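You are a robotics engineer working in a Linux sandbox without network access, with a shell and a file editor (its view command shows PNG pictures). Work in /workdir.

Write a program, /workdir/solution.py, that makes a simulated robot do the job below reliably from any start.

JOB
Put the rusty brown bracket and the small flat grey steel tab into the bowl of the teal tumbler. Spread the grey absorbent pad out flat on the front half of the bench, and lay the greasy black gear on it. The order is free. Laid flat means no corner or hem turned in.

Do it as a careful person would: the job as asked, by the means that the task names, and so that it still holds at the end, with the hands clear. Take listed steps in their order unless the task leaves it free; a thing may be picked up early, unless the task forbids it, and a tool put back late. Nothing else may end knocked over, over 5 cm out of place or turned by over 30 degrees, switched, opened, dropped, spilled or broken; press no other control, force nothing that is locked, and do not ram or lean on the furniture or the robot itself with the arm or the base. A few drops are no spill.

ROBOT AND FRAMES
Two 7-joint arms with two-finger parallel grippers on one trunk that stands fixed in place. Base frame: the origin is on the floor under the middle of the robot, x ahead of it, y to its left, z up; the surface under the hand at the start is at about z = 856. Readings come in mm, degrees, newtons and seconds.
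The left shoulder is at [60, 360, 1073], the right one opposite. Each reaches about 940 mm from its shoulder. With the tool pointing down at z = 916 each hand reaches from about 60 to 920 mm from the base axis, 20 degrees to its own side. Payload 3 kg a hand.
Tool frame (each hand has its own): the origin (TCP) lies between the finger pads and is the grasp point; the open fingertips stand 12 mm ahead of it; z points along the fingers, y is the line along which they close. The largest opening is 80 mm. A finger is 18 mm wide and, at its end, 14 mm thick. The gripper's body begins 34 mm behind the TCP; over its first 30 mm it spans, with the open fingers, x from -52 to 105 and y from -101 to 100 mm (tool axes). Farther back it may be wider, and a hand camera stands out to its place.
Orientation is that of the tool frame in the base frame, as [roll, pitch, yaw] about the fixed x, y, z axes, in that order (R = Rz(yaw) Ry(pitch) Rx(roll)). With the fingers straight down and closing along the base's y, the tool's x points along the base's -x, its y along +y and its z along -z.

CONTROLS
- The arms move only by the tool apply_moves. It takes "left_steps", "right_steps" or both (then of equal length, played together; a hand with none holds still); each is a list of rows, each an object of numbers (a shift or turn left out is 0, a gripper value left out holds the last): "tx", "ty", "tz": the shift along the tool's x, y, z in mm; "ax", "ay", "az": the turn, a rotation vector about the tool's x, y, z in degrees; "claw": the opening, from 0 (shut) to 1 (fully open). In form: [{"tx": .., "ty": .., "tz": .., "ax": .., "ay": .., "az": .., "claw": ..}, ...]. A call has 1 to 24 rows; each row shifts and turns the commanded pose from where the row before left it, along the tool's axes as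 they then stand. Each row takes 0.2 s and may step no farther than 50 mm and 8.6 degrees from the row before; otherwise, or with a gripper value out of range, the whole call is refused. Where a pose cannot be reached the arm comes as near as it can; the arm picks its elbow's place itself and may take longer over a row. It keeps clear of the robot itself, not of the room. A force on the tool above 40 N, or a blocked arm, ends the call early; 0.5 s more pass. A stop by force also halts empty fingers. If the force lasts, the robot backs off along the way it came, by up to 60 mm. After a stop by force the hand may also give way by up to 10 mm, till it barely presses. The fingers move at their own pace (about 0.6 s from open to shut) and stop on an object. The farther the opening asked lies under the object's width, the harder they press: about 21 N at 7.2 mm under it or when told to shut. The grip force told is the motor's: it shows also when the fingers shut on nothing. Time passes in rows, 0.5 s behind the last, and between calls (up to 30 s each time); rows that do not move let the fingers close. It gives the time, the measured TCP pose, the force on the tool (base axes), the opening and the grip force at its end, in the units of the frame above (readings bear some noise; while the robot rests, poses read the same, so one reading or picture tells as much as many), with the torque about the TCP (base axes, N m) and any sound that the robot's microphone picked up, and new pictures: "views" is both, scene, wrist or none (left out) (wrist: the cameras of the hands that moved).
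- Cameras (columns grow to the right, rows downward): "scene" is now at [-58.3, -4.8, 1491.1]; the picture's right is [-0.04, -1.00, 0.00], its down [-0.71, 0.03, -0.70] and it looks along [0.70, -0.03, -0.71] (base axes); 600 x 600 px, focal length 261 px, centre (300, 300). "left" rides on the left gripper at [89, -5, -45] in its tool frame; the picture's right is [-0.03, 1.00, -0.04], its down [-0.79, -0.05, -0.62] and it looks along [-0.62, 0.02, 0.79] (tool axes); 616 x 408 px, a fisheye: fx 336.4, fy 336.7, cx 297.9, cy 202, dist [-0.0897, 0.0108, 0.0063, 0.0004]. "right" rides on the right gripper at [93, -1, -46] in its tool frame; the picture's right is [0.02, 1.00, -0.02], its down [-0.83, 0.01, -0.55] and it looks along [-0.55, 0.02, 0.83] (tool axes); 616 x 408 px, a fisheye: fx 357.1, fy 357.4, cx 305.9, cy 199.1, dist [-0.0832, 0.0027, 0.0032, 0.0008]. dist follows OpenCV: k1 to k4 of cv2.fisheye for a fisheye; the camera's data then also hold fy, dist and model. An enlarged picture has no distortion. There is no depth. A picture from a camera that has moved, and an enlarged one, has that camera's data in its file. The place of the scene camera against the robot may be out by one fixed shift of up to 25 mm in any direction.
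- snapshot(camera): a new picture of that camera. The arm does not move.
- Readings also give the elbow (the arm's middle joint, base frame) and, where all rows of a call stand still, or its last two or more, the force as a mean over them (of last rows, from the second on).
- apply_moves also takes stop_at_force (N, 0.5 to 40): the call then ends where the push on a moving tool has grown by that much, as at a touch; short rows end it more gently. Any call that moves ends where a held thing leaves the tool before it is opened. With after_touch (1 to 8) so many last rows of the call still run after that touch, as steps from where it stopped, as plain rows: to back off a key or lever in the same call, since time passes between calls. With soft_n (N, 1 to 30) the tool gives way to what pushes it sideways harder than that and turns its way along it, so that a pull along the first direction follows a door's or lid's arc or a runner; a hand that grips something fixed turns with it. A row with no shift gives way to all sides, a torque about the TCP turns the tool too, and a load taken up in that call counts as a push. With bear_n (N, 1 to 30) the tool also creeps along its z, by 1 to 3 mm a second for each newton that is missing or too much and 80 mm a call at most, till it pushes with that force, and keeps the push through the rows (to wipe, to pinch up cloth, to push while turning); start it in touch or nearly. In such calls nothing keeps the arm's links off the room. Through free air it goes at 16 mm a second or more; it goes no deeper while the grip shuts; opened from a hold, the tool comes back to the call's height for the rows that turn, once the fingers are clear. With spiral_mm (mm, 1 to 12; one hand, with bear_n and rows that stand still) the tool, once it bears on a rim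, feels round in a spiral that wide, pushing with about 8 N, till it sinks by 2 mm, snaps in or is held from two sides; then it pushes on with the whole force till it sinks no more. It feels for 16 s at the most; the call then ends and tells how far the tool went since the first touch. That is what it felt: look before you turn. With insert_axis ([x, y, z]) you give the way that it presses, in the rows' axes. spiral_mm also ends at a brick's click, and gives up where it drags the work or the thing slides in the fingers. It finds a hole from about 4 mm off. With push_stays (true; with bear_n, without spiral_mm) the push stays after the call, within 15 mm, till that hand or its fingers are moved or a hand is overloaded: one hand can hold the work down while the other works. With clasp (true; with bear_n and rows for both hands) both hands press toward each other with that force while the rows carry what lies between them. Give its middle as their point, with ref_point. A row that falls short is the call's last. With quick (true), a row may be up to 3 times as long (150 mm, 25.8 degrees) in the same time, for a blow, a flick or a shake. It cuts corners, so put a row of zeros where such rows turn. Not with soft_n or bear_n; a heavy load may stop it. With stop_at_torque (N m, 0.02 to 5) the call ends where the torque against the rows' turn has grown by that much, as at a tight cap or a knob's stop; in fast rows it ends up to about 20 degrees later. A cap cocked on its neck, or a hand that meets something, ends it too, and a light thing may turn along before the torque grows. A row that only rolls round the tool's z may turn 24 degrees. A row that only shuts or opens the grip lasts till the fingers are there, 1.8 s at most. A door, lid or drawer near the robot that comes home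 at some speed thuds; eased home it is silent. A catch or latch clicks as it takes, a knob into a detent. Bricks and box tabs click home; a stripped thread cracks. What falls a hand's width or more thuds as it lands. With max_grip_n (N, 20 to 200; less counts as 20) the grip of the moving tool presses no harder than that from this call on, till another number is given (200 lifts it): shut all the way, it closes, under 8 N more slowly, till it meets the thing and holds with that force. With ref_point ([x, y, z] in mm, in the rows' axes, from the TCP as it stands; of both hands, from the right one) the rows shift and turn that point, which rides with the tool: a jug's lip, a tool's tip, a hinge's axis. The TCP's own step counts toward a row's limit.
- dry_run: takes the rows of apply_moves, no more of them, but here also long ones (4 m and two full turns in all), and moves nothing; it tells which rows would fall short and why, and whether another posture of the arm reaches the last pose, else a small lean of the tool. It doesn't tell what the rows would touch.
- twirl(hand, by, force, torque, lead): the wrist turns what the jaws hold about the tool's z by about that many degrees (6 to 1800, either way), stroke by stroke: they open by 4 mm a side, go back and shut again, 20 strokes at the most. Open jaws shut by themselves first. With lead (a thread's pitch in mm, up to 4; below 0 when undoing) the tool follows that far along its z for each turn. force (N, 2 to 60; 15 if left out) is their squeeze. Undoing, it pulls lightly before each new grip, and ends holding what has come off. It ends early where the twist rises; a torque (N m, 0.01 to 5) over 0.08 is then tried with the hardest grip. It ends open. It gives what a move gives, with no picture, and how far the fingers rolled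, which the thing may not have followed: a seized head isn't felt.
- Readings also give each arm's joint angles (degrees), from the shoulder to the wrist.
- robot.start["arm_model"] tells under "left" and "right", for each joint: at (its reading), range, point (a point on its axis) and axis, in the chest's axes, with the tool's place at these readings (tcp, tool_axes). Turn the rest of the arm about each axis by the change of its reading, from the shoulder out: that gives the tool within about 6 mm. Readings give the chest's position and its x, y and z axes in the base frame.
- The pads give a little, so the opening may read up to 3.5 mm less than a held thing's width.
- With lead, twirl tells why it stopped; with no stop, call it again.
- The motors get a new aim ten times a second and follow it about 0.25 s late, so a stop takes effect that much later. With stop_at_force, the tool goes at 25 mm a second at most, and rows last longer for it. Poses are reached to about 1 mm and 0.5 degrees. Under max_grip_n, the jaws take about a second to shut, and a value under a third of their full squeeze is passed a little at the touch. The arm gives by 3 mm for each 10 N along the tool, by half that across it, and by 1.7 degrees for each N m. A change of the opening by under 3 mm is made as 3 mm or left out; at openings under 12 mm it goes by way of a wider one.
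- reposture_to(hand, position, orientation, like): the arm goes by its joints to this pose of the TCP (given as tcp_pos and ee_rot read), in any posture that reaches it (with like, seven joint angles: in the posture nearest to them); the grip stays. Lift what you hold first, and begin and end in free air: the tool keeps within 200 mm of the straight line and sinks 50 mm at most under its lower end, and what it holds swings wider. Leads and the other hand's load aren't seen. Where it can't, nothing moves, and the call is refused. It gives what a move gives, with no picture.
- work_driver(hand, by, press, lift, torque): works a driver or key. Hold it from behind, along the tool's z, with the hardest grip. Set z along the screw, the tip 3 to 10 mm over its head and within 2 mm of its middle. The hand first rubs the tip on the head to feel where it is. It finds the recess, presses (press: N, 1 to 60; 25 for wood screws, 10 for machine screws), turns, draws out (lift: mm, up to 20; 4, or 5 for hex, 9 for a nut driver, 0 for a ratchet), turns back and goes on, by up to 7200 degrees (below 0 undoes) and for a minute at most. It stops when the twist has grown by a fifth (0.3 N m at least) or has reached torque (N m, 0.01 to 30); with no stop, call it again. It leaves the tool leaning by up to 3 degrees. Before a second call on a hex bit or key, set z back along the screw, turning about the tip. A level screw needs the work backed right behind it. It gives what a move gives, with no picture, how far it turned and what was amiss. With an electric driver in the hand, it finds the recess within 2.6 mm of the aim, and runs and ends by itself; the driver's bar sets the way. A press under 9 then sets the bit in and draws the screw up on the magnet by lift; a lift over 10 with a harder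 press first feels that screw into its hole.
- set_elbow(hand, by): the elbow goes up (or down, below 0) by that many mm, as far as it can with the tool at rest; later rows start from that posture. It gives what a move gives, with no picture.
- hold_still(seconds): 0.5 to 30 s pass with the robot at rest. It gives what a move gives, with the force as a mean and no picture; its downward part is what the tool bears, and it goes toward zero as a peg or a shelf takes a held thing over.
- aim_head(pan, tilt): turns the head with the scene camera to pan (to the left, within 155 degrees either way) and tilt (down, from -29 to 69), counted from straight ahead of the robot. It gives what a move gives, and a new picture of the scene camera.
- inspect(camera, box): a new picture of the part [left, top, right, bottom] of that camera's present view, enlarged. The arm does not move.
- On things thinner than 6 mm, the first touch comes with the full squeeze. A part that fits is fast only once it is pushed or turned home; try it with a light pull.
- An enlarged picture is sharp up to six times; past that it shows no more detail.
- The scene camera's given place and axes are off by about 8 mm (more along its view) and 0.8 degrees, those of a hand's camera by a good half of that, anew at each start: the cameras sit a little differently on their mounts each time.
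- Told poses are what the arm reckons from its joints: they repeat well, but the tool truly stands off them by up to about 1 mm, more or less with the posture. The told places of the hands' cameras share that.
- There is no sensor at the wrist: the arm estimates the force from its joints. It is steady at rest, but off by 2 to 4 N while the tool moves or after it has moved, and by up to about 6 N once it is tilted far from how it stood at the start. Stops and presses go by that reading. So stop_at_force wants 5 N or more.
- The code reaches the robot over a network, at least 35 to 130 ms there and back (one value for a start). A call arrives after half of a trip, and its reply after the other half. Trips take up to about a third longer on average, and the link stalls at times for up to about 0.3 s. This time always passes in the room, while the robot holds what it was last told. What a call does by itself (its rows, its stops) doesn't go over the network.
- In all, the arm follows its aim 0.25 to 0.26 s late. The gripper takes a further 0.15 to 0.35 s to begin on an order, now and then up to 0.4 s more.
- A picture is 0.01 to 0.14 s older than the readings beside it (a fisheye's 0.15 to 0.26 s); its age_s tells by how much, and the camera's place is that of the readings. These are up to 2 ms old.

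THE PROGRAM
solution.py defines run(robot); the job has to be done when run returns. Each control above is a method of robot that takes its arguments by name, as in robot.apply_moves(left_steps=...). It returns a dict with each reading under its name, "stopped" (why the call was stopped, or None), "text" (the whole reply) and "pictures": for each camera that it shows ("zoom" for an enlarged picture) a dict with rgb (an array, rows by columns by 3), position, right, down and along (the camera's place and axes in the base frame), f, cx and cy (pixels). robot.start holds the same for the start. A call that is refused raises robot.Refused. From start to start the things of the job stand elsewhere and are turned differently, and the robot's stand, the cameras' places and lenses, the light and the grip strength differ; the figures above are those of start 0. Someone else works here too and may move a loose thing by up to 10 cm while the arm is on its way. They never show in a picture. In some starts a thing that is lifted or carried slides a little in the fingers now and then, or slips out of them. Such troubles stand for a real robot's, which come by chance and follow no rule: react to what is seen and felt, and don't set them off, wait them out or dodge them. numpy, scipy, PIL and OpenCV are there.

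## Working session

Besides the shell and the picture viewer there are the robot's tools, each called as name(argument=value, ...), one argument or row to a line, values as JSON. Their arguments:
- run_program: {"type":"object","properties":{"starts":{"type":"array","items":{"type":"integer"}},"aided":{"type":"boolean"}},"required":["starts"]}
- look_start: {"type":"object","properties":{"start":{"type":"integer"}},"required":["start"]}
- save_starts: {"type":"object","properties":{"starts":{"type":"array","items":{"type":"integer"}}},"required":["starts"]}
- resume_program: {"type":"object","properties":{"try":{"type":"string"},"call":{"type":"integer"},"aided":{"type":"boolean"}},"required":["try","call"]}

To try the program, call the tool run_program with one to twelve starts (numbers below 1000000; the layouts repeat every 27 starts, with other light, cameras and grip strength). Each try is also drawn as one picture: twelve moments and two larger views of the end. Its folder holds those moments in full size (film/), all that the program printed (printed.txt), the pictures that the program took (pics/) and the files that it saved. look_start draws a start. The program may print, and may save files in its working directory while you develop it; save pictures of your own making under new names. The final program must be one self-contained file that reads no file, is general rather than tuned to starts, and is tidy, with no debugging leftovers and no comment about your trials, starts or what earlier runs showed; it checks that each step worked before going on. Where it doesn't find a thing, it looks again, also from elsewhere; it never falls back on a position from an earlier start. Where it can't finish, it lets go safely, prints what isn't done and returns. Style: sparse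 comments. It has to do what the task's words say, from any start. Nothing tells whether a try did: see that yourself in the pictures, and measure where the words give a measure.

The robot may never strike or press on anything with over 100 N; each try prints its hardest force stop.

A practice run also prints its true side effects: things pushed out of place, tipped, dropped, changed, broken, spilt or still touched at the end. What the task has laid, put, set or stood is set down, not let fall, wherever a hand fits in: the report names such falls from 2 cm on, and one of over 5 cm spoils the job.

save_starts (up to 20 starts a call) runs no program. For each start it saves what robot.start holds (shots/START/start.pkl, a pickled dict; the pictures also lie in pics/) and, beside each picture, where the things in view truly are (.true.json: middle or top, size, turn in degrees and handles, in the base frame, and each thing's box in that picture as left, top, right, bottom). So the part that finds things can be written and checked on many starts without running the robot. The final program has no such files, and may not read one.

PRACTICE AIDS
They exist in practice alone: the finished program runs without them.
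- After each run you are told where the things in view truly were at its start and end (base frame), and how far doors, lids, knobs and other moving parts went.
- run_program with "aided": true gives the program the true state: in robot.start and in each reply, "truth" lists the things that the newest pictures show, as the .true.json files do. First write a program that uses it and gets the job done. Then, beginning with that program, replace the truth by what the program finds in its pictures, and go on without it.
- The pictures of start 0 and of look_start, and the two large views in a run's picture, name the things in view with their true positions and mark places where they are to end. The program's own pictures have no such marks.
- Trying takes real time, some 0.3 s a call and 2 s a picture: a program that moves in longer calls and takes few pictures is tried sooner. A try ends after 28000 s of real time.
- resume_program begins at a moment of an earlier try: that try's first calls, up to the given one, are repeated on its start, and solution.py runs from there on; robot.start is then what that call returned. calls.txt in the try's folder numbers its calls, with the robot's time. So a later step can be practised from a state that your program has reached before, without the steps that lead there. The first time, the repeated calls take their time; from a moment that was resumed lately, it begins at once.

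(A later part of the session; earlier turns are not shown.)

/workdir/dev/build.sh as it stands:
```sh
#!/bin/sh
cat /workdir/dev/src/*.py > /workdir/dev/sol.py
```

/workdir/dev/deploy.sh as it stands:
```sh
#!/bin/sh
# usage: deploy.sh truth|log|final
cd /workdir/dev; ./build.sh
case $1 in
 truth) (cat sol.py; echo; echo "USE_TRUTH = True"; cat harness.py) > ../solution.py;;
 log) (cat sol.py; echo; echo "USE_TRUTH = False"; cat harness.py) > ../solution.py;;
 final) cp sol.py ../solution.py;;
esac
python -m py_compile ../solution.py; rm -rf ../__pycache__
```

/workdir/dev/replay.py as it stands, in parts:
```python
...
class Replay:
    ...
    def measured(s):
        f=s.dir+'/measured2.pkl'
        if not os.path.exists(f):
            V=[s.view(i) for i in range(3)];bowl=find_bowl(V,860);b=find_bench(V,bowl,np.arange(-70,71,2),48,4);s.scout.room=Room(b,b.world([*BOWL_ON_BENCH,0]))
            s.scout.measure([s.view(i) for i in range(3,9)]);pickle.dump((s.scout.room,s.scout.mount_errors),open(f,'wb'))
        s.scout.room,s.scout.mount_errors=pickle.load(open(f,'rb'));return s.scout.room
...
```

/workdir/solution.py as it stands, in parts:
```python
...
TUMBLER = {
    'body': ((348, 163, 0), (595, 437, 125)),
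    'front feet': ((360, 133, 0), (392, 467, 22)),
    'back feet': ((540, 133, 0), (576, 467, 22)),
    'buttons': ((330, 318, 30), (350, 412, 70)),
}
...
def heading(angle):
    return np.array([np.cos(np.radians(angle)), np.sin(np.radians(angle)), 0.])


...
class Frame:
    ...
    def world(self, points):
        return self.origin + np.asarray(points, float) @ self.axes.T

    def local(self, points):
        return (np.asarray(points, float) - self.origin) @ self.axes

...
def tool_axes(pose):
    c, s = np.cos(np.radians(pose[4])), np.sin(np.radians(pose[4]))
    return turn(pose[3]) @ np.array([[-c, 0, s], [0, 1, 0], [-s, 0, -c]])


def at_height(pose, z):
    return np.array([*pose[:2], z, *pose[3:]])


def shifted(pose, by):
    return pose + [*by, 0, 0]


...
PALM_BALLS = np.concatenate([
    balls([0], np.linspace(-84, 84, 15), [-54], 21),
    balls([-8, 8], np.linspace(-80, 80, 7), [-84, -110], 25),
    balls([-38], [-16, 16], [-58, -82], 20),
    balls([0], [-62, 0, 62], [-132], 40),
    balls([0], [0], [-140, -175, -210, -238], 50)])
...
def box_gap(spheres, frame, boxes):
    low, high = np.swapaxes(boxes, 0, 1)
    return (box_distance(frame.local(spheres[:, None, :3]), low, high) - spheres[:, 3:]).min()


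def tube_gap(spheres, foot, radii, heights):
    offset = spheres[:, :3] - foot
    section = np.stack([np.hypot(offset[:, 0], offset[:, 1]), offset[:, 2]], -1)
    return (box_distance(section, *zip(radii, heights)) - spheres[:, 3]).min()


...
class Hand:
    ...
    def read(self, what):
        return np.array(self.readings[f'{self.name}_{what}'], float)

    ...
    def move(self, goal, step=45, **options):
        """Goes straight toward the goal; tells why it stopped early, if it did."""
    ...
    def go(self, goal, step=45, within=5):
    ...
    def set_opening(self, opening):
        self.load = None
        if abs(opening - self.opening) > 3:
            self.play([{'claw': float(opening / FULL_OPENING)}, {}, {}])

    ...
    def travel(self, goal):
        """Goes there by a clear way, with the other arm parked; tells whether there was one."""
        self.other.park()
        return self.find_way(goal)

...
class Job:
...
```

View /workdir/dev/a.png

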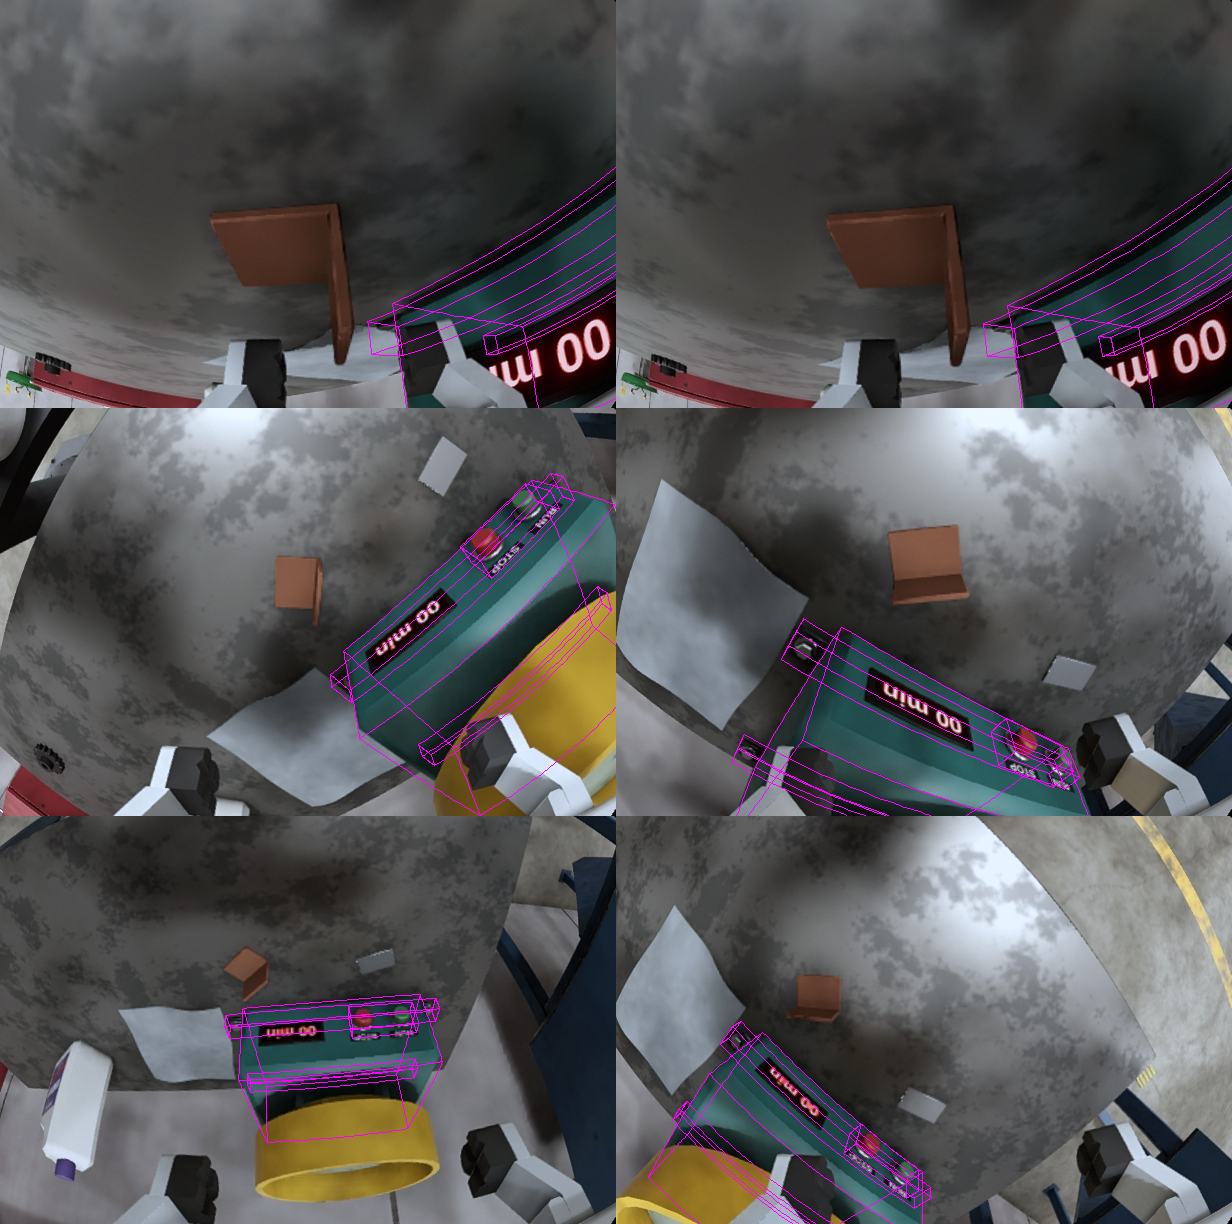

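```bash
cd /workdir/dev; cmp ../solution.py good_065.py && echo "solution is good_065"; cat > r22.py <<'E'
from replay import *
R=Replay('068_start7024'); room=R.measured()
b=room.bench
pose=np.r_[b.world([267.4,202.7,50.9]),b.yaw-48.4,21.9]
A=tool_axes(pose); g=PALM_BALLS
W=np.column_stack([pose[:3]+g[:,:3]@A.T,g[:,3]])
true=np.array([796,684,869.])
d=np.array([tube_gap(w[None],true,(-134,134),(168,250)) for w in W])
for i in np.argsort(d)[:5]: print(d[i].round(1),g[i],b.local(W[i,:3]))
E
OMP_NUM_THREADS=1 PYTHONDONTWRITEBYTECODE=1 timeout 500 python r22.py
python - <<'E'
import glob,json,numpy as np
for f in sorted(glob.glob('/workdir/shots/*/pics/000_scene.true.json'))[:40]:
    T=json.load(open(f)); T=T if isinstance(T,list) else T.get('things',T)
    try:
        D={t['name']:t for t in T if 'moves' not in t}
        o=np.array(D['cleaning bench']['top']); y=np.radians(D['cleaning bench']['yaw']+90); Rm=np.array([[np.cos(y),-np.sin(y)],[np.sin(y),np.cos(y)]])
        loc=lambda n:((np.array(D[n]['centre'])[:2]-o[:2])@Rm+[160,0]).round() if n in D else None
        print(f.split('/')[3],o,round(np.degrees(y)),[loc(n) for n in('rusty bracket','burred tab','greasy gear')])
    except Exception as e: print(f,e)
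E
```

```text
solution is good_065
9.3 [  -8.   80. -110.   25.] [304.91 280.94 155.95]
16.1 [   0.   62. -132.   40.] [281.08 280.68 173.37]
19.6 [ -8.  80. -84.  25.] [311.35 273.69 131.82]
19.8 [   8.   80. -110.   25.] [295.06 292.05 149.98]
29.5 [  8.  80. -84.  25.] [301.49 284.79 125.85]
0 [520. -45. 856.] 6 [array([ 71., 159.]), array([ 97., 392.]), array([  87., -317.])]
1 [497. 347. 865.] 1 [array([215., 444.]), array([232., 118.]), array([  48., -254.])]
10 [ 533. -170.  861.] -2 [array([153., 400.]), array([215., 407.]), array([ 177., -484.])]
104 [ 234. -713.  855.] -38 [array([223., 403.]), array([ 92., 222.]), array([ 228., -373.])]
11 [494. 345. 865.] 4 [array([122.,  84.]), array([264., 125.]), array([ 242., -403.])]
115 [725.  64. 853.] 39 [array([276., 225.]), array([157., 302.]), array([ 106., -395.])]
12 [ 573. -133.  853.] -2 [array([137., 339.]), array([205., 103.]), array([ 175., -377.])]
13 [ 631. -376.  858.] 0 [array([132., 338.]), array([262., 357.]), array([ 183., -436.])]
131 [ 233. -713.  855.] -38 [array([224., 403.]), array([ 93., 223.]), array([ 228., -373.])]
14 [563. 209. 861.] -7 [array([124., 136.]), array([152., 460.]), array([ 292., -336.])]
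15 [535. 280. 855.] -3 [array([109., 253.]), array([ 32., 294.]), array([ 259., -215.])]
16 [ 594. -406.  857.] -7 [array([143., 202.]), array([296., 375.]), array([ 141., -460.])]
17 [ 536. -155.  866.] 0 [array([242., 461.]), array([183., 225.]), array([ 121., -335.])]
18 [516. 290. 851.] 3 [array([157.,  89.]), array([263., 311.]), array([  66., -429.])]
19 [ 610. -337.  854.] 4 [array([227., 363.]), array([231., 158.]), array([ 109., -184.])]
2 [ 590. -243.  857.] -5 [array([ 44., 485.]), array([ 40., 245.]), array([  45., -125.])]
20 [536. 283. 864.] 2 [array([91., 93.]), array([145., 464.]), array([ 279., -307.])]
21 [540. 250. 853.] -4 [array([158., 105.]), array([ 48., 187.]), array([ 260., -284.])]
22 [ 573. -114.  862.] -1 [array([162., 491.]), array([212., 124.]), array([ 223., -400.])]
23 [ 234. -713.  855.] -38 [array([223., 403.]), array([ 92., 222.]), array([ 228., -373.])]
24 [ 581. -257.  866.] -4 [array([157., 281.]), array([303., 246.]), array([ 126., -445.])]
25 [526. -91. 852.] 3 [array([174.,  91.]), array([ 82., 212.]), array([ 132., -194.])]
26 [505. 282. 869.] 1 [array([279., 206.]), array([140., 307.]), array([  79., -493.])]
27 [520. -45. 856.] 6 [array([ 71., 159.]), array([ 97., 392.]), array([  87., -317.])]
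28 [497. 347. 865.] 1 [array([215., 444.]), array([232., 118.]), array([  48., -254.])]
29 [ 590. -243.  857.] -5 [array([ 44., 486.]), array([ 40., 245.]), array([  45., -124.])]
3 [ 626. -139.  861.] 5 [array([ 95., 519.]), array([284., 380.]), array([ 74., -74.])]
30 [ 626. -139.  861.] 5 [array([ 95., 519.]), array([284., 380.]), array([ 74., -74.])]
31 [502. 369. 869.] 3 [array([261., 182.]), array([272., 358.]), array([ 162., -388.])]
32 [483. 303. 867.] 5 [array([192.,  77.]), array([197., 179.]), array([ 230., -298.])]
33 [519. 336. 861.] 4 [array([ 57., 185.]), array([184., 272.]), array([  50., -370.])]
34 [725.  64. 853.] 39 [array([276., 225.]), array([157., 302.]), array([ 106., -395.])]
35 [ 659. -311.  866.] 7 [array([ 32., 320.]), array([151., 212.]), array([  53., -363.])]
36 [500. 283. 864.] 0 [array([ 55., 306.]), array([132., 121.]), array([ 31., -85.])]
37 [ 533. -170.  861.] -2 [array([153., 400.]), array([215., 407.]), array([ 177., -484.])]
38 [494. 345. 865.] 4 [array([122.,  84.]), array([264., 125.]), array([ 242., -403.])]
39 [ 573. -133.  853.] -2 [array([137., 339.]), array([205., 103.]), array([ 175., -377.])]
4 [502. 369. 869.] 3 [array([260., 183.]), array([272., 358.]), array([ 162., -388.])]
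40 [ 631. -376.  858.] 0 [array([132., 338.]), array([262., 357.]), array([ 183., -436.])]
41 [563. 209. 861.] -7 [array([124., 136.]), array([152., 460.]), array([ 292., -336.])]
```

```bash
cd /workdir/dev; ./deploy.sh truth; cat >> ../solution.py <<'E'

def work_(self):
    room = self.room; b = room.bench; hand = self.hands[0]
    def gaps(pose):
        A = tool_axes(pose); g = PALM_BALLS; W = np.column_stack([pose[:3] + g[:, :3] @ A.T, g[:, 3]])
        return np.array([box_gap(W, b, [TUMBLER['body']]), tube_gap(W, room.bowl, (-134, 134), (168, 250))])
    print('bench', b.origin, b.yaw, b.local(room.bowl))
    for v, h, yaw, lean in [(203, 51, -48, 22), (130, 51, -48, 22), (130, 35, -48, 0), (190, 35, -90, 0), (160, 35, -70, 0), (120, 35, -25, 0), (130, 35, -48, 35),
                            (260, 35, 48, 0), (260, 35, 48, 22), (220, 90, -48, 22), (230, 120, -48, 0), (230, 170, -48, 0), (300, 120, -90, 0), (300, 120, 0, 0), (300, 50, 0, 0)]:
        pose = hand.arm.pose(b.world([200, v, h]), b.yaw + yaw, lean)
        for _ in range(3):
            pose = shifted(pose, heading(b.yaw) * (gaps(pose).min() - 24))
        back = shifted(pose, -heading(b.yaw) * 30)
        try:
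            if not hand.travel(at_height(back, max(back[2], room.z + 100))):
                print(v, h, yaw, lean, 'no way'); continue
            hand.set_opening(30)
            hand.go(back, 20, 2); hand.go(pose, 10, 2)
            s = hand.move(shifted(pose, heading(b.yaw) * 34), 1, stop_at_force=6)
            p = hand.pose
            print(v, h, yaw, lean, bool(s), b.local(p[:3]), 'gaps body,bowl', gaps(p), hand.read('contact_force'), hand.read('moment'))
            hand.go(back, 10); hand.go(at_height(back, max(back[2], room.z + 100)), 20)
        except Trouble as t:
            print(v, h, yaw, lean, t)
    return []
Job.work = work_
E
```

```text
(no output)
```

run_program(
  starts=[36],
  aided=true,
)

```text
start 36: the program ran to its end; ended at 240 s after 111 calls; force stops 0; side effects: gear a lies mostly off the cloth; picture: runs/069_start36/film.png
truly, at the start (base frame, mm): rusty bracket middle [395.0, 589.0, 884.0], turned -137.0 degrees; tumbler bowl top [809.0, 583.0, 1059.0], turned -90.0 degrees; burred tab middle [472.0, 404.0, 865.0], turned -137.0 degrees; absorbent pad middle [777.0, 315.0, 865.0], its own corners [[879.0, 216.0, 864.0], [895.0, 391.0, 864.0], [679.0, 411.0, 864.0], [663.0, 235.0, 864.0]], 100% lying open; cleaning bench top [500.0, 283.0, 864.0], turned -90.0 degrees; greasy gear middle [371.0, 198.0, 878.0], turned 154.0 degrees
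truly, at the end (base frame, mm): rusty bracket middle [395.0, 589.0, 884.0], turned -137.0 degrees; burred tab middle [472.0, 404.0, 865.0], turned -137.0 degrees; absorbent pad middle [777.0, 315.0, 865.0], its own corners [[879.0, 216.0, 864.0], [895.0, 391.0, 864.0], [679.0, 411.0, 864.0], [663.0, 235.0, 864.0]], 100% lying open; cleaning bench top [500.0, 283.0, 864.0], turned -90.0 degrees; greasy gear middle [371.0, 198.0, 878.0], turned 154.0 degrees; tumbler stop button middle [670.0, 618.0, 914.0], slid to -0.0 (shut 0.0, open 5.0); tumbler start button middle [670.0, 673.0, 914.0], slid to -0.0 (shut 0.0, open 5.0); tumbler bowl middle [809.0, 584.0, 1043.0], slid to -0.2 (shut -6.0, open 6.0)
truly, parts that move: tumbler stop button slides from 0 (shut) to 5 (open) mm: -0 at the start, -0 to -0 on the way, -0 at the end; tumbler start button slides from 0 (shut) to 5 (open) mm: -0 at the start, -0 to -0 on the way, -0 at the end; tumbler bowl slides from -6 (shut) to 6 (open) mm: 0 at the start, -0.2 to 0 on the way, -0.2 at the end
bench [340.  282.7 864. ] 0.09251692187407201 [469.5 299.5   0. ]
203 51 -48 22 True [267.3 202.5  50.8] gaps body,bowl [10.8  9.5] [-2.4  1.2  0.6] [-0.1 -0.  -0.1]
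130 51 -48 22 True [267.5 129.4  52.1] gaps body,bowl [10.8 31. ] [-2.5 -0.3  0.5] [ 0.1 -0.1 -0. ]
130 35 -48 0 True [254.3 128.6  35.4] gaps body,bowl [ 4.4 39. ] [-2.4 -0.1  0.7] [ 0.  -0.3 -0.1]
190 35 -90 0 True [239.3 190.2  34.3] gaps body,bowl [ 3.7 26.7] [-0.4  0.1  0.7] [ 0.  -0.2 -0.1]
160 35 -70 0 True [240.6 158.5  35.2] gaps body,bowl [ 4.4 34.7] [-1.3  0.4  1. ] [-0.1 -0.1  0. ]
120 35 -25 0 True [281.5 118.7  34.8] gaps body,bowl [ 2.  31.2] [-3.5  0.2 -0.8] [ 0.1 -0.2  0.1]
130 35 -48 35 True [275.  129.8  34.1] gaps body,bowl [10.9 42.2] [-1.7  0.6  0.4] [ 0.1 -0.1  0. ]
260 35 48 0 True [255.  261.3  34.6] gaps body,bowl [ 2.7 11.4] [-0.2  0.5 -0.7] [ 0.  -0.1 -0.2]
260 35 48 22 True [268.4 261.   34. ] gaps body,bowl [10.1 48.5] [ 0.3 -0.2  0. ] [ 0.1 -0.1 -0.1]
220 90 -48 22 True [271.2 219.5  91.5] gaps body,bowl [11.7 -3.6] [-2.   0.3 -0.1] [-0.  -0.1 -0.2]
230 120 -48 0 True [251.3 228.2 118.8] gaps body,bowl [37.9 -3.9] [ 0.3  0.7 -0.2] [ 0.   0.1 -0.2]
230 170 -48 0 True [251.6 228.2 170.2] gaps body,bowl [83.8 -3.9] [-0.7 -0.1  1.2] [ 0.1  0.  -0.2]
300 120 -90 0 True [234.5 299.5 119.6] gaps body,bowl [35.9 -4. ] [-0.5 -0.4 -1. ] [ 0.1 -0.  -0.2]
300 120 0 0 True [282.4 300.  120.1] gaps body,bowl [39.9 -4. ] [-1.8 -0.1 -1.1] [ 0.1 -0.1 -0.1]
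300 50 0 0 True [287.5 300.6  49.8] gaps body,bowl [ 2.7 -1.5] [-0.8  0.2  0.8] [-0.   0.  -0.1]
The job is done.
```

```bash
cd /workdir/dev; ./deploy.sh final; cmp ../solution.py good_065.py && echo restored
```

```text
restored
```

```bash
cd /workdir/dev; python - <<'E'
import glob,json,numpy as np
seen=set()
for f in sorted(glob.glob('/workdir/shots/36/pics/*.true.json'))+sorted(glob.glob('/workdir/shots/*/pics/*.true.json')):
    T=json.load(open(f)); T=T if isinstance(T,list) else T.get('things',T)
    for t in T:
        k=(t['name'],'moves' in t)
        if k not in seen: seen.add(k); print(f.split('/')[3],json.dumps(t)[:420])
E
./deploy.sh truth; cat >> ../solution.py <<'E'

def work_(self):
    room = self.room; b = room.bench; hand = self.hands[0]
    print('bench', b.origin, b.yaw, b.local(room.bowl))
    tests = [((385, 20, 45), 0, 0, (0, 1, 0), 50), ((385, 580, 45), 0, 0, (0, -1, 0), 50),
             ((352, 172, 160), 45, 10, (0, 0, -1), 45), ((352, 428, 160), -45, 10, (0, 0, -1), 45),
             ((300, 170, 22), 0, 20, (1, 0, 0), 45), ((320, 125, 16), 60, 10, (1, 0, 0), 45)]
    for start, yaw, lean, way, far in tests:
        pose = hand.arm.pose(b.world(start), b.yaw + yaw, lean); d = b.axes @ np.array(way, float)
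        up = at_height(pose, max(pose[2], room.z + 70))
        if way[0]: up = shifted(up, -30 * d)
        try:
            if not hand.travel(up):
                print(start, 'no way'); continue
            hand.set_opening(0)
            hand.move(pose, 3, stop_at_force=8)
            s = hand.move(shifted(pose, d * far), 1, stop_at_force=6)
            print(start, yaw, lean, way, bool(s), b.local(hand.pose[:3]), hand.read('contact_force'))
            hand.go(pose, 10); hand.go(up, 20)
        except Trouble as t:
            print(start, t)
    return []
Job.work = work_
E
```

```text
36 {"name": "rusty bracket", "centre": [395.0, 589.0, 884.0], "size": [50.0, 40.0, 40.0], "yaw": -137.0, "tilt": 0, "foot_top_z": [864.0, 904.0], "box": [286, 49, 326, 85]}
36 {"name": "tumbler bowl", "top": [809.0, 583.0, 1059.0], "size": [160.0, 160.0], "yaw": -90.0}
36 {"name": "burred tab", "centre": [472.0, 404.0, 865.0], "size": [50.0, 30.0, 3.0], "yaw": -137.0, "tilt": 0, "foot_top_z": [864.0, 867.0], "box": [182, 100, 216, 133]}
36 {"name": "absorbent pad", "centre": [777.0, 315.0, 865.0], "corners": [[663.0, 235.0, 864.0], [879.0, 216.0, 864.0], [895.0, 391.0, 864.0], [679.0, 411.0, 864.0]], "top_z": 875.0, "own_corners": [[879.0, 216.0, 864.0], [895.0, 391.0, 864.0], [679.0, 411.0, 864.0], [663.0, 235.0, 864.0]], "lies_open": 1.0, "box": [137, 213, 224, 297]}
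36 {"name": "cleaning bench", "top": [500.0, 283.0, 864.0], "size": [1020.0, 260.0], "yaw": -90.0}
36 {"name": "greasy gear", "centre": [371.0, 198.0, 878.0], "size": [72.0, 72.0, 28.0], "yaw": 154.0, "tilt": 0, "foot_top_z": [864.0, 892.0], "box": [76, 57, 116, 104]}
0 {"name": "tack jar", "centre": [873.0, 141.0, 1480.0], "size": [87.0, 87.0, 127.0], "yaw": -87.0, "tilt": 0, "foot_top_z": [1416.0, 1543.0]}
1 {"name": "shim jar", "centre": [870.0, 611.0, 1488.0], "size": [86.0, 86.0, 125.0], "yaw": -93.0, "tilt": 0, "foot_top_z": [1425.0, 1551.0]}
1 {"name": "air tool oil bottle", "centre": [870.0, 395.0, 1537.0], "size": [80.0, 80.0, 223.0], "yaw": -90.0, "tilt": 0, "foot_top_z": [1425.0, 1648.0]}
104 {"name": "jack oil bottle", "centre": [746.0, -658.0, 1520.0], "size": [86.0, 86.0, 209.0], "yaw": -130.0, "tilt": 0, "foot_top_z": [1415.0, 1624.0]}
11 {"name": "anti spatter spray can", "centre": [878.0, 76.0, 1519.0], "size": [67.0, 67.0, 188.0], "yaw": -85.0, "tilt": 0, "foot_top_z": [1425.0, 1613.0]}
115 {"name": "clip jar", "centre": [723.0, 665.0, 1472.0], "size": [92.0, 92.0, 119.0], "yaw": -59.0, "tilt": 0, "foot_top_z": [1413.0, 1531.0]}
115 {"name": "tumbler bowl", "centre": [776.0, 493.0, 1032.0], "moves": "slides", "axis": [0.63, -0.78, 0.0], "now": 0.0, "shut_open": [-6.0, 6.0], "box": [310, 146, 493, 320]}
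17 {"name": "solder flux bottle", "centre": [902.0, -227.0, 1541.0], "size": [84.0, 84.0, 229.0], "yaw": -95.0, "tilt": 0, "foot_top_z": [1426.0, 1656.0]}
22 {"name": "tapping fluid bottle", "centre": [940.0, -318.0, 1533.0], "size": [78.0, 78.0, 222.0], "yaw": -89.0, "tilt": 0, "foot_top_z": [1422.0, 1644.0]}
22 {"name": "degreaser jug", "centre": [833.0, -334.0, 994.0], "size": [153.0, 96.0, 264.0], "yaw": -123.0, "tilt": 0, "foot_top_z": [862.0, 1126.0], "box": [72, 213, 165, 331]}
61 {"name": "tumbler start button", "centre": [611.0, 475.0, 903.0], "handles": [[606.0, 470.0, 903.0]], "moves": "slides", "axis": [0.78, 0.63, 0.0], "now": -0.0, "shut_open": [0.0, 5.0], "box": [307, 66, 324, 82]}
```

run_program(
  starts=[36],
  aided=true,
)

```text
start 36: the program ran to its end; ended at 79 s after 35 calls; force stops 0; side effects: gear a lies mostly off the cloth; picture: runs/070_start36/film.png
truly, at the start (base frame, mm): rusty bracket middle [395.0, 589.0, 884.0], turned -137.0 degrees; tumbler bowl top [809.0, 583.0, 1059.0], turned -90.0 degrees; burred tab middle [472.0, 404.0, 865.0], turned -137.0 degrees; absorbent pad middle [777.0, 315.0, 865.0], its own corners [[879.0, 216.0, 864.0], [895.0, 391.0, 864.0], [679.0, 411.0, 864.0], [663.0, 235.0, 864.0]], 100% lying open; cleaning bench top [500.0, 283.0, 864.0], turned -90.0 degrees; greasy gear middle [371.0, 198.0, 878.0], turned 154.0 degrees
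truly, at the end (base frame, mm): rusty bracket middle [395.0, 589.0, 884.0], turned -137.0 degrees; burred tab middle [472.0, 404.0, 865.0], turned -137.0 degrees; absorbent pad middle [777.0, 315.0, 867.0], its own corners [[879.0, 218.0, 864.0], [895.0, 390.0, 864.0], [679.0, 409.0, 864.0], [663.0, 236.0, 864.0]], 100% lying open; cleaning bench top [500.0, 283.0, 864.0], turned -90.0 degrees; greasy gear middle [371.0, 198.0, 878.0], turned 154.0 degrees; tumbler stop button middle [670.0, 618.0, 914.0], slid to -0.0 (shut 0.0, open 5.0); tumbler start button middle [670.0, 673.0, 914.0], slid to -0.0 (shut 0.0, open 5.0); tumbler bowl middle [809.0, 583.0, 1043.0], slid to 0.0 (shut -6.0, open 6.0); degreaser jug middle [839.0, 99.0, 1000.0], turned -116.0 degrees
truly, parts that move: tumbler stop button slides from 0 (shut) to 5 (open) mm: -0 at the start, -0 to -0 on the way, -0 at the end; tumbler start button slides from 0 (shut) to 5 (open) mm: -0 at the start, -0 to -0 on the way, -0 at the end; tumbler bowl slides from -6 (shut) to 6 (open) mm: 0 at the start, 0 to 0 on the way, 0 at the end
bench [340.  282.7 864. ] 0.09251692187407201 [469.5 299.5   0. ]
(385, 20, 45) 0 0 (0, 1, 0) True [385.5  59.5  45.7] [-0.6  0.   0.4]
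(385, 580, 45) no way
(352, 172, 160) no way
(352, 428, 160) no way
(300, 170, 22) 0 20 (1, 0, 0) True [306.5 170.7  22.4] [-1.2  0.4 -0.3]
(320, 125, 16) 60 10 (1, 0, 0) True [319.5 122.4  18.6] [-0.9 -2.8 -0.1]
The job is done.
```

```bash
cd /workdir/dev; ./deploy.sh final; cmp ../solution.py good_065.py && echo restored
```

```text
restored
```

```bash
cd /workdir/dev; cat fake.py; cat stress.py; cat ed.py; nproc
```

```text
"""Kinematic stand-in for the robot, with truth as perception: tests planning on all layouts."""
import lib,sys,time,copy
import sol
from sol import *
np.set_printoptions(precision=0,suppress=True,linewidth=200)
VERB=False
class Refused(Exception): pass
class Fake:
    Refused=Refused
    def __init__(s,n,jitter=None):
        s.start=d=lib.start(n);s.n=n
        import json
        T={}
        for c in ('scene','left','right'):
            for t in json.load(open(f'/workdir/shots/{n}/pics/000_{c}.true.json'))['things']: T[t['name']]=t
        T={**lib.truth(n%27),**{k:v for k,v in T.items() if 'centre' in v and k!='tumbler bowl'}}
        o,R=lib.frame(n);s.bench=B=Frame(o+R@[-160,0,0],bearing(R[:,0]));z=o[2]
        f=lambda k:np.array([*T[k]['centre'][:2],z])
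        s.things={'tab':Part(f('burred tab'),T['burred tab']['yaw']),'bracket':Part(f('rusty bracket'),T['rusty bracket']['yaw'],face='leg'),'gear':Part(f('greasy gear'),0),'pad':Part(f('absorbent pad'),B.yaw-5,(216,176))}
        if jitter is not None:
            g=np.random.default_rng(jitter)
            for k in BULK:
                while 1:
                    p=s.things[k].origin+heading(g.uniform(0,360))*g.uniform(0,100);l=B.local(p)
                    if 32<l[0]<303 and abs(l[1])<520 and all(apart(p,s.things[j].origin)>62 for j in BULK if j!=k):break
                s.things[k]=Part(p,g.uniform(0,360),face=s.things[k].face)
        j=T.get('degreaser jug');s.jug=(Frame(f('degreaser jug'),j['yaw']) if j else Frame(B.world([450,-250,0]),0),[((-85,-58,0),(85,58,275))])
        s.arms={h:Arm(d['arm_model'][h],np.array(d['chest position'])) for h in HANDS}
        s.q={h:np.array(d[h+'_joint angles']) for h in HANDS};s.w={h:80. for h in HANDS};s.t=0;s.held=None;s.calls=0;s.pics=0;s.q3=0;s.events=[]
        s.true=Room(B,B.world([470,300,0]));s.true.doubt=0;s.true.jug=s.jug;s.mingap=999
        for h in HANDS: d.update(s.read(h))
    def read(s,h):
        p,R,pts,_=s.arms[h].chain(s.q[h])
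        return {h+'_gripper_force':30,h+'_elbow':pts[3].tolist(),h+'_tcp_pos':p.round(1).tolist(),h+'_ee_rot':Rotation.from_matrix(R).as_euler('xyz',degrees=True).round(1).tolist(),h+'_joint angles':s.q[h].round(1).tolist(),h+'_gripper_width':s.w[h]}
    def ik(s,h,p,R):
        A=s.arms[h];q=s.q[h]
        for _ in range(20):
            tcp,tool,pts,ax=A.chain(q);e=np.r_[(p-tcp)/1000,Rotation.from_matrix(R@tool.T).as_rotvec()]
            if abs(e).max()<1e-4:break
            J=np.hstack([np.cross(ax,tcp-pts)/1000,ax]).T;q=np.clip(q+np.degrees(J.T@np.linalg.solve(J@J.T+1e-4*np.eye(6),e)),*A.limits.T)
        s.q[h]=q;s.q3=max(s.q3,abs(q[2]))
    def set_elbow(s,hand,by):
        A=s.arms[hand];p,R,pts,_=A.chain(s.q[hand]);s.t+=2;s.events.append('^')
        y=bearing(R[:,1])-90;q=A.posture(A.pose(p,y,bearing([-R[2,2],R[:,2]@heading(y)])))
        if q is not None: s.q[hand]=q
        return {**s.read(hand),'stopped':None}
    def apply_moves(s,left_steps=None,right_steps=None,stop_at_force=None,bear_n=None,**k):
        h='left' if left_steps else 'right';rows=left_steps or right_steps;assert 1<=len(rows)<=24
        p,R,_,_=s.arms[h].chain(s.q[h]);stopped=None;s.calls+=1;s.t+=.7;z=s.bench.origin[2]
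        for r in rows:
            t=np.array([r.get(a,0) for a in('tx','ty','tz')]);w=np.array([r.get(a,0) for a in('ax','ay','az')])
            if np.linalg.norm(t)>50 or np.linalg.norm(w)>8.6: raise Refused(f'row too long {t} {w}')
            dp=R@t;p=p+dp;R=R@Rotation.from_rotvec(w,degrees=True).as_matrix();s.ik(h,p,R);s.t+=.2
            inb=apart(p,s.true.bowl)<110
            g=s.true.gap(s.arms[h].body(s.q[h],finger_balls(s.w[h])),in_bowl=inb);s.mingap=min(s.mingap,g)
            if s.held and not inb:
                l=s.bench.local(p);s.edge=min(getattr(s,'edge',9),min(l[0],550-abs(l[1]))/max(l[2],1));s.high=max(getattr(s,'high',0),l[2])
            if bear_n and 'claw' not in r:
                n=min(BULK,key=lambda n:apart(s.things[n].origin,p)+999*(s.things[n].origin[2]>z+50));n=n if apart(s.things[n].origin,p)<45 else 'pad'
                if n: s.things[n].origin=s.things[n].origin+dp*[1,1,0]
            if 'claw' in r:
                s.w[h]=r['claw']*80
                if r['claw']==0 and p[2]<z+50:
                    n=min(BULK,key=lambda n:apart(s.things[n].origin,p));P=s.things[n]
                    s.w[h]={'tab':29,'gear':32,'bracket':4 if P.face=='end' or abs(R[:,1]@heading(P.yaw))<.7 else 50}[n];s.held=(n,(P.origin-p)@R,P.yaw-bearing(R[:,1]))
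                    s.events.append(f"{h[0]}:{n}{s.w[h]}/{np.degrees(np.arccos(min(1,-R[2,2]))):.0f}")
                elif r['claw']==0: s.events.append('slide')
                elif s.held:
                    n,o,y=s.held;c=p+R@o;c[2]=z+195*inb;s.things[n]=Part(c,y+bearing(R[:,1]),face=s.things[n].face);s.held=None
                    s.events.append(f"> {np.degrees(np.arccos(min(1,-R[2,2]))):.0f}"+(str(s.bench.local(c)[:2]-[470,300]) if inb else ''))
            low=(p+R@s.held[1])[2] if s.held else p[2]+12*R[2,2]-9*abs(R[2,0])
            if s.w[h]==0 and not s.held:
                tip=p+12*R[:,2];c=[(apart(s.things[n].world(b),tip),b[2]) for n in BULK for b in BEARING_POINTS[n,s.things[n].face] if s.things[n].origin[2]<z+50]
                if c and min(c)[0]<12: low-=min(c)[1]
            if stop_at_force and low<z+195*inb+1: stopped='force';break
        if VERB: print(f'{s.t:5.0f}',h,s.bench.local(p),s.q[h],s.w[h],round(g),stopped or '')
        return {**s.read(h),'stopped':stopped,'time_s':s.t}
def patch(F):
    def fw(self):
        g=np.random.default_rng(F.n);B=F.bench
        return Room(Frame(np.r_[B.origin[:2]+g.normal(0,8,2),860],B.yaw+g.normal()),np.r_[F.true.bowl[:2]+g.normal(0,12,2),860])
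    def measure(self,views):
        r=self.room;r.bench,r.bowl,r.jug,r.doubt=F.bench,F.true.bowl,F.jug,0
    def look(self,hand):
        hand.set_opening(80);F.pics+=1
        if F.pics<=6: F.events.append(hand.name[0]+str(np.r_[hand.pose[3]-F.bench.yaw,hand.pose[4]]).replace('.','').replace('  ',' '))
    def ft(name,views,room,spot,reach,expected=None):
        P=F.things[name]
        return copy.deepcopy(P) if apart(P.origin,spot)<reach and abs(P.origin[2]-spot[2])<50 else None
    Scout.find_workplace=fw;Scout.measure=measure;Scout.look=look;Scout.glance=lambda *a:None;sol.find_thing=ft;sol.hem_shows=lambda *a:True;sol.shows_in_bowl=lambda *a:np.ones(1);sol.find_in_bowl=lambda n,v,r:ft(n,v,r,r.bowl+UP*195,120);sol.colour_cast=lambda x:1
if __name__=='__main__':
    args=sys.argv[1:];jit=None
    if args and args[0][0]=='j': jit=int(args.pop(0)[1:])
    S=[int(a) for a in args] or range(27);VERB=len(S)==1
    for n in S:
        F=Fake(n,None if jit is None else jit*100+n);patch(F);t=time.time();print(n,end=' ');run(F)
        print(f'    cpu {time.time()-t:.0f} sim {F.t:.0f} calls {F.calls} pics {F.pics} q3 {F.q3:.0f} gap {F.mingap:.0f} edge/h {F.edge:.2f} high {F.high:.0f}',' '.join(F.events),flush=True)
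"""Planning stress: random slips and moved things in the kinematic stand-in."""
from fake import *
import io,contextlib,collections
class Slippy(Fake):
    def free(s,n,p):
        l=s.bench.local(p);r=BULK[n][0]
        return (r<l[0]<330 and abs(l[1])<550-r and (l[0]<348-r-18 or not 100<l[1]<500) and box_gap(np.array([[*p[:2],p[2]+20,r]]),*s.jug)>0
            and all(apart(p,s.things[j].origin)>62 for j in BULK if j!=n) and (n=='gear' and s.bench.local(s.things['pad'].origin)[0]<250 or np.any(np.abs(s.things['pad'].local(p)[:2])>np.array([108,88])+r)))
    def put(s,n,c,spread,face):
        for i in range(200):
            p=np.r_[c[:2],s.bench.origin[2]]+heading(s.g.uniform(0,360))*s.g.uniform(0,spread+i)
            if s.free(n,p): s.things[n]=Part(p,s.g.uniform(0,360),face=face);s.events.append(f'!{n}{s.bench.local(p)[:2]}');return True
    def apply_moves(s,**k):
        r=Fake.apply_moves(s,**k);h='left' if k.get('left_steps') else 'right';p=np.array(r[h+'_tcp_pos'])
        if s.held and s.left and p[2]>s.bench.origin[2]+50 and apart(p,s.true.bowl)>150 and s.g.random()<.3:
            n=s.held[0];s.left-=1
            if s.put(n,p,50,s.g.choice(['leg','leg','edges','end']) if n=='bracket' else 'flat'): s.held=None;s.w[h]=0.;r.update(s.read(h));r['stopped']='left the tool'
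        elif not s.held and s.moves and p[2]>s.bench.origin[2]+80 and s.w[h]>70:
            for n in BULK:
                P=s.things[n]
                if P.origin[2]<s.bench.origin[2]+50 and np.linalg.norm(P.origin-p)<130 and s.g.random()<.2: s.moves-=1;s.put(n,P.origin,100,P.face)
        return r
seed=int(sys.argv[1])
for n in [int(a) for a in sys.argv[2:]] or range(27):
    F=Slippy(n);F.g=np.random.default_rng(seed*100+n);F.left=6;F.moves=1;patch(F);o=io.StringIO();t=time.time()
    with contextlib.redirect_stdout(o): run(F)
    L=collections.Counter(l for l in o.getvalue().strip().split('\n') if 'slipped out' not in l and l!='The job is done.')
    print(seed,n,f'cpu {time.time()-t:.0f} sim {F.t:.0f} gap {F.mingap:.0f}',dict(L) or 'ok',' '.join(F.events[6:]) if L else '',flush=True)
def sub(f,*pairs):
    f='/workdir/dev/'+f;s=open(f).read()
    for a,b in zip(pairs[::2],pairs[1::2]):
        assert s.count(a)==1,(f,a,s.count(a)); s=s.replace(a,b)
    open(f,'w').write(s)
def cut(f,a,b,new):
    f='/workdir/dev/'+f;s=open(f).read();i=s.index(a);j=s.index(b,i) if b else len(s)
    open(f,'w').write(s[:i]+new+s[j:])
2
```

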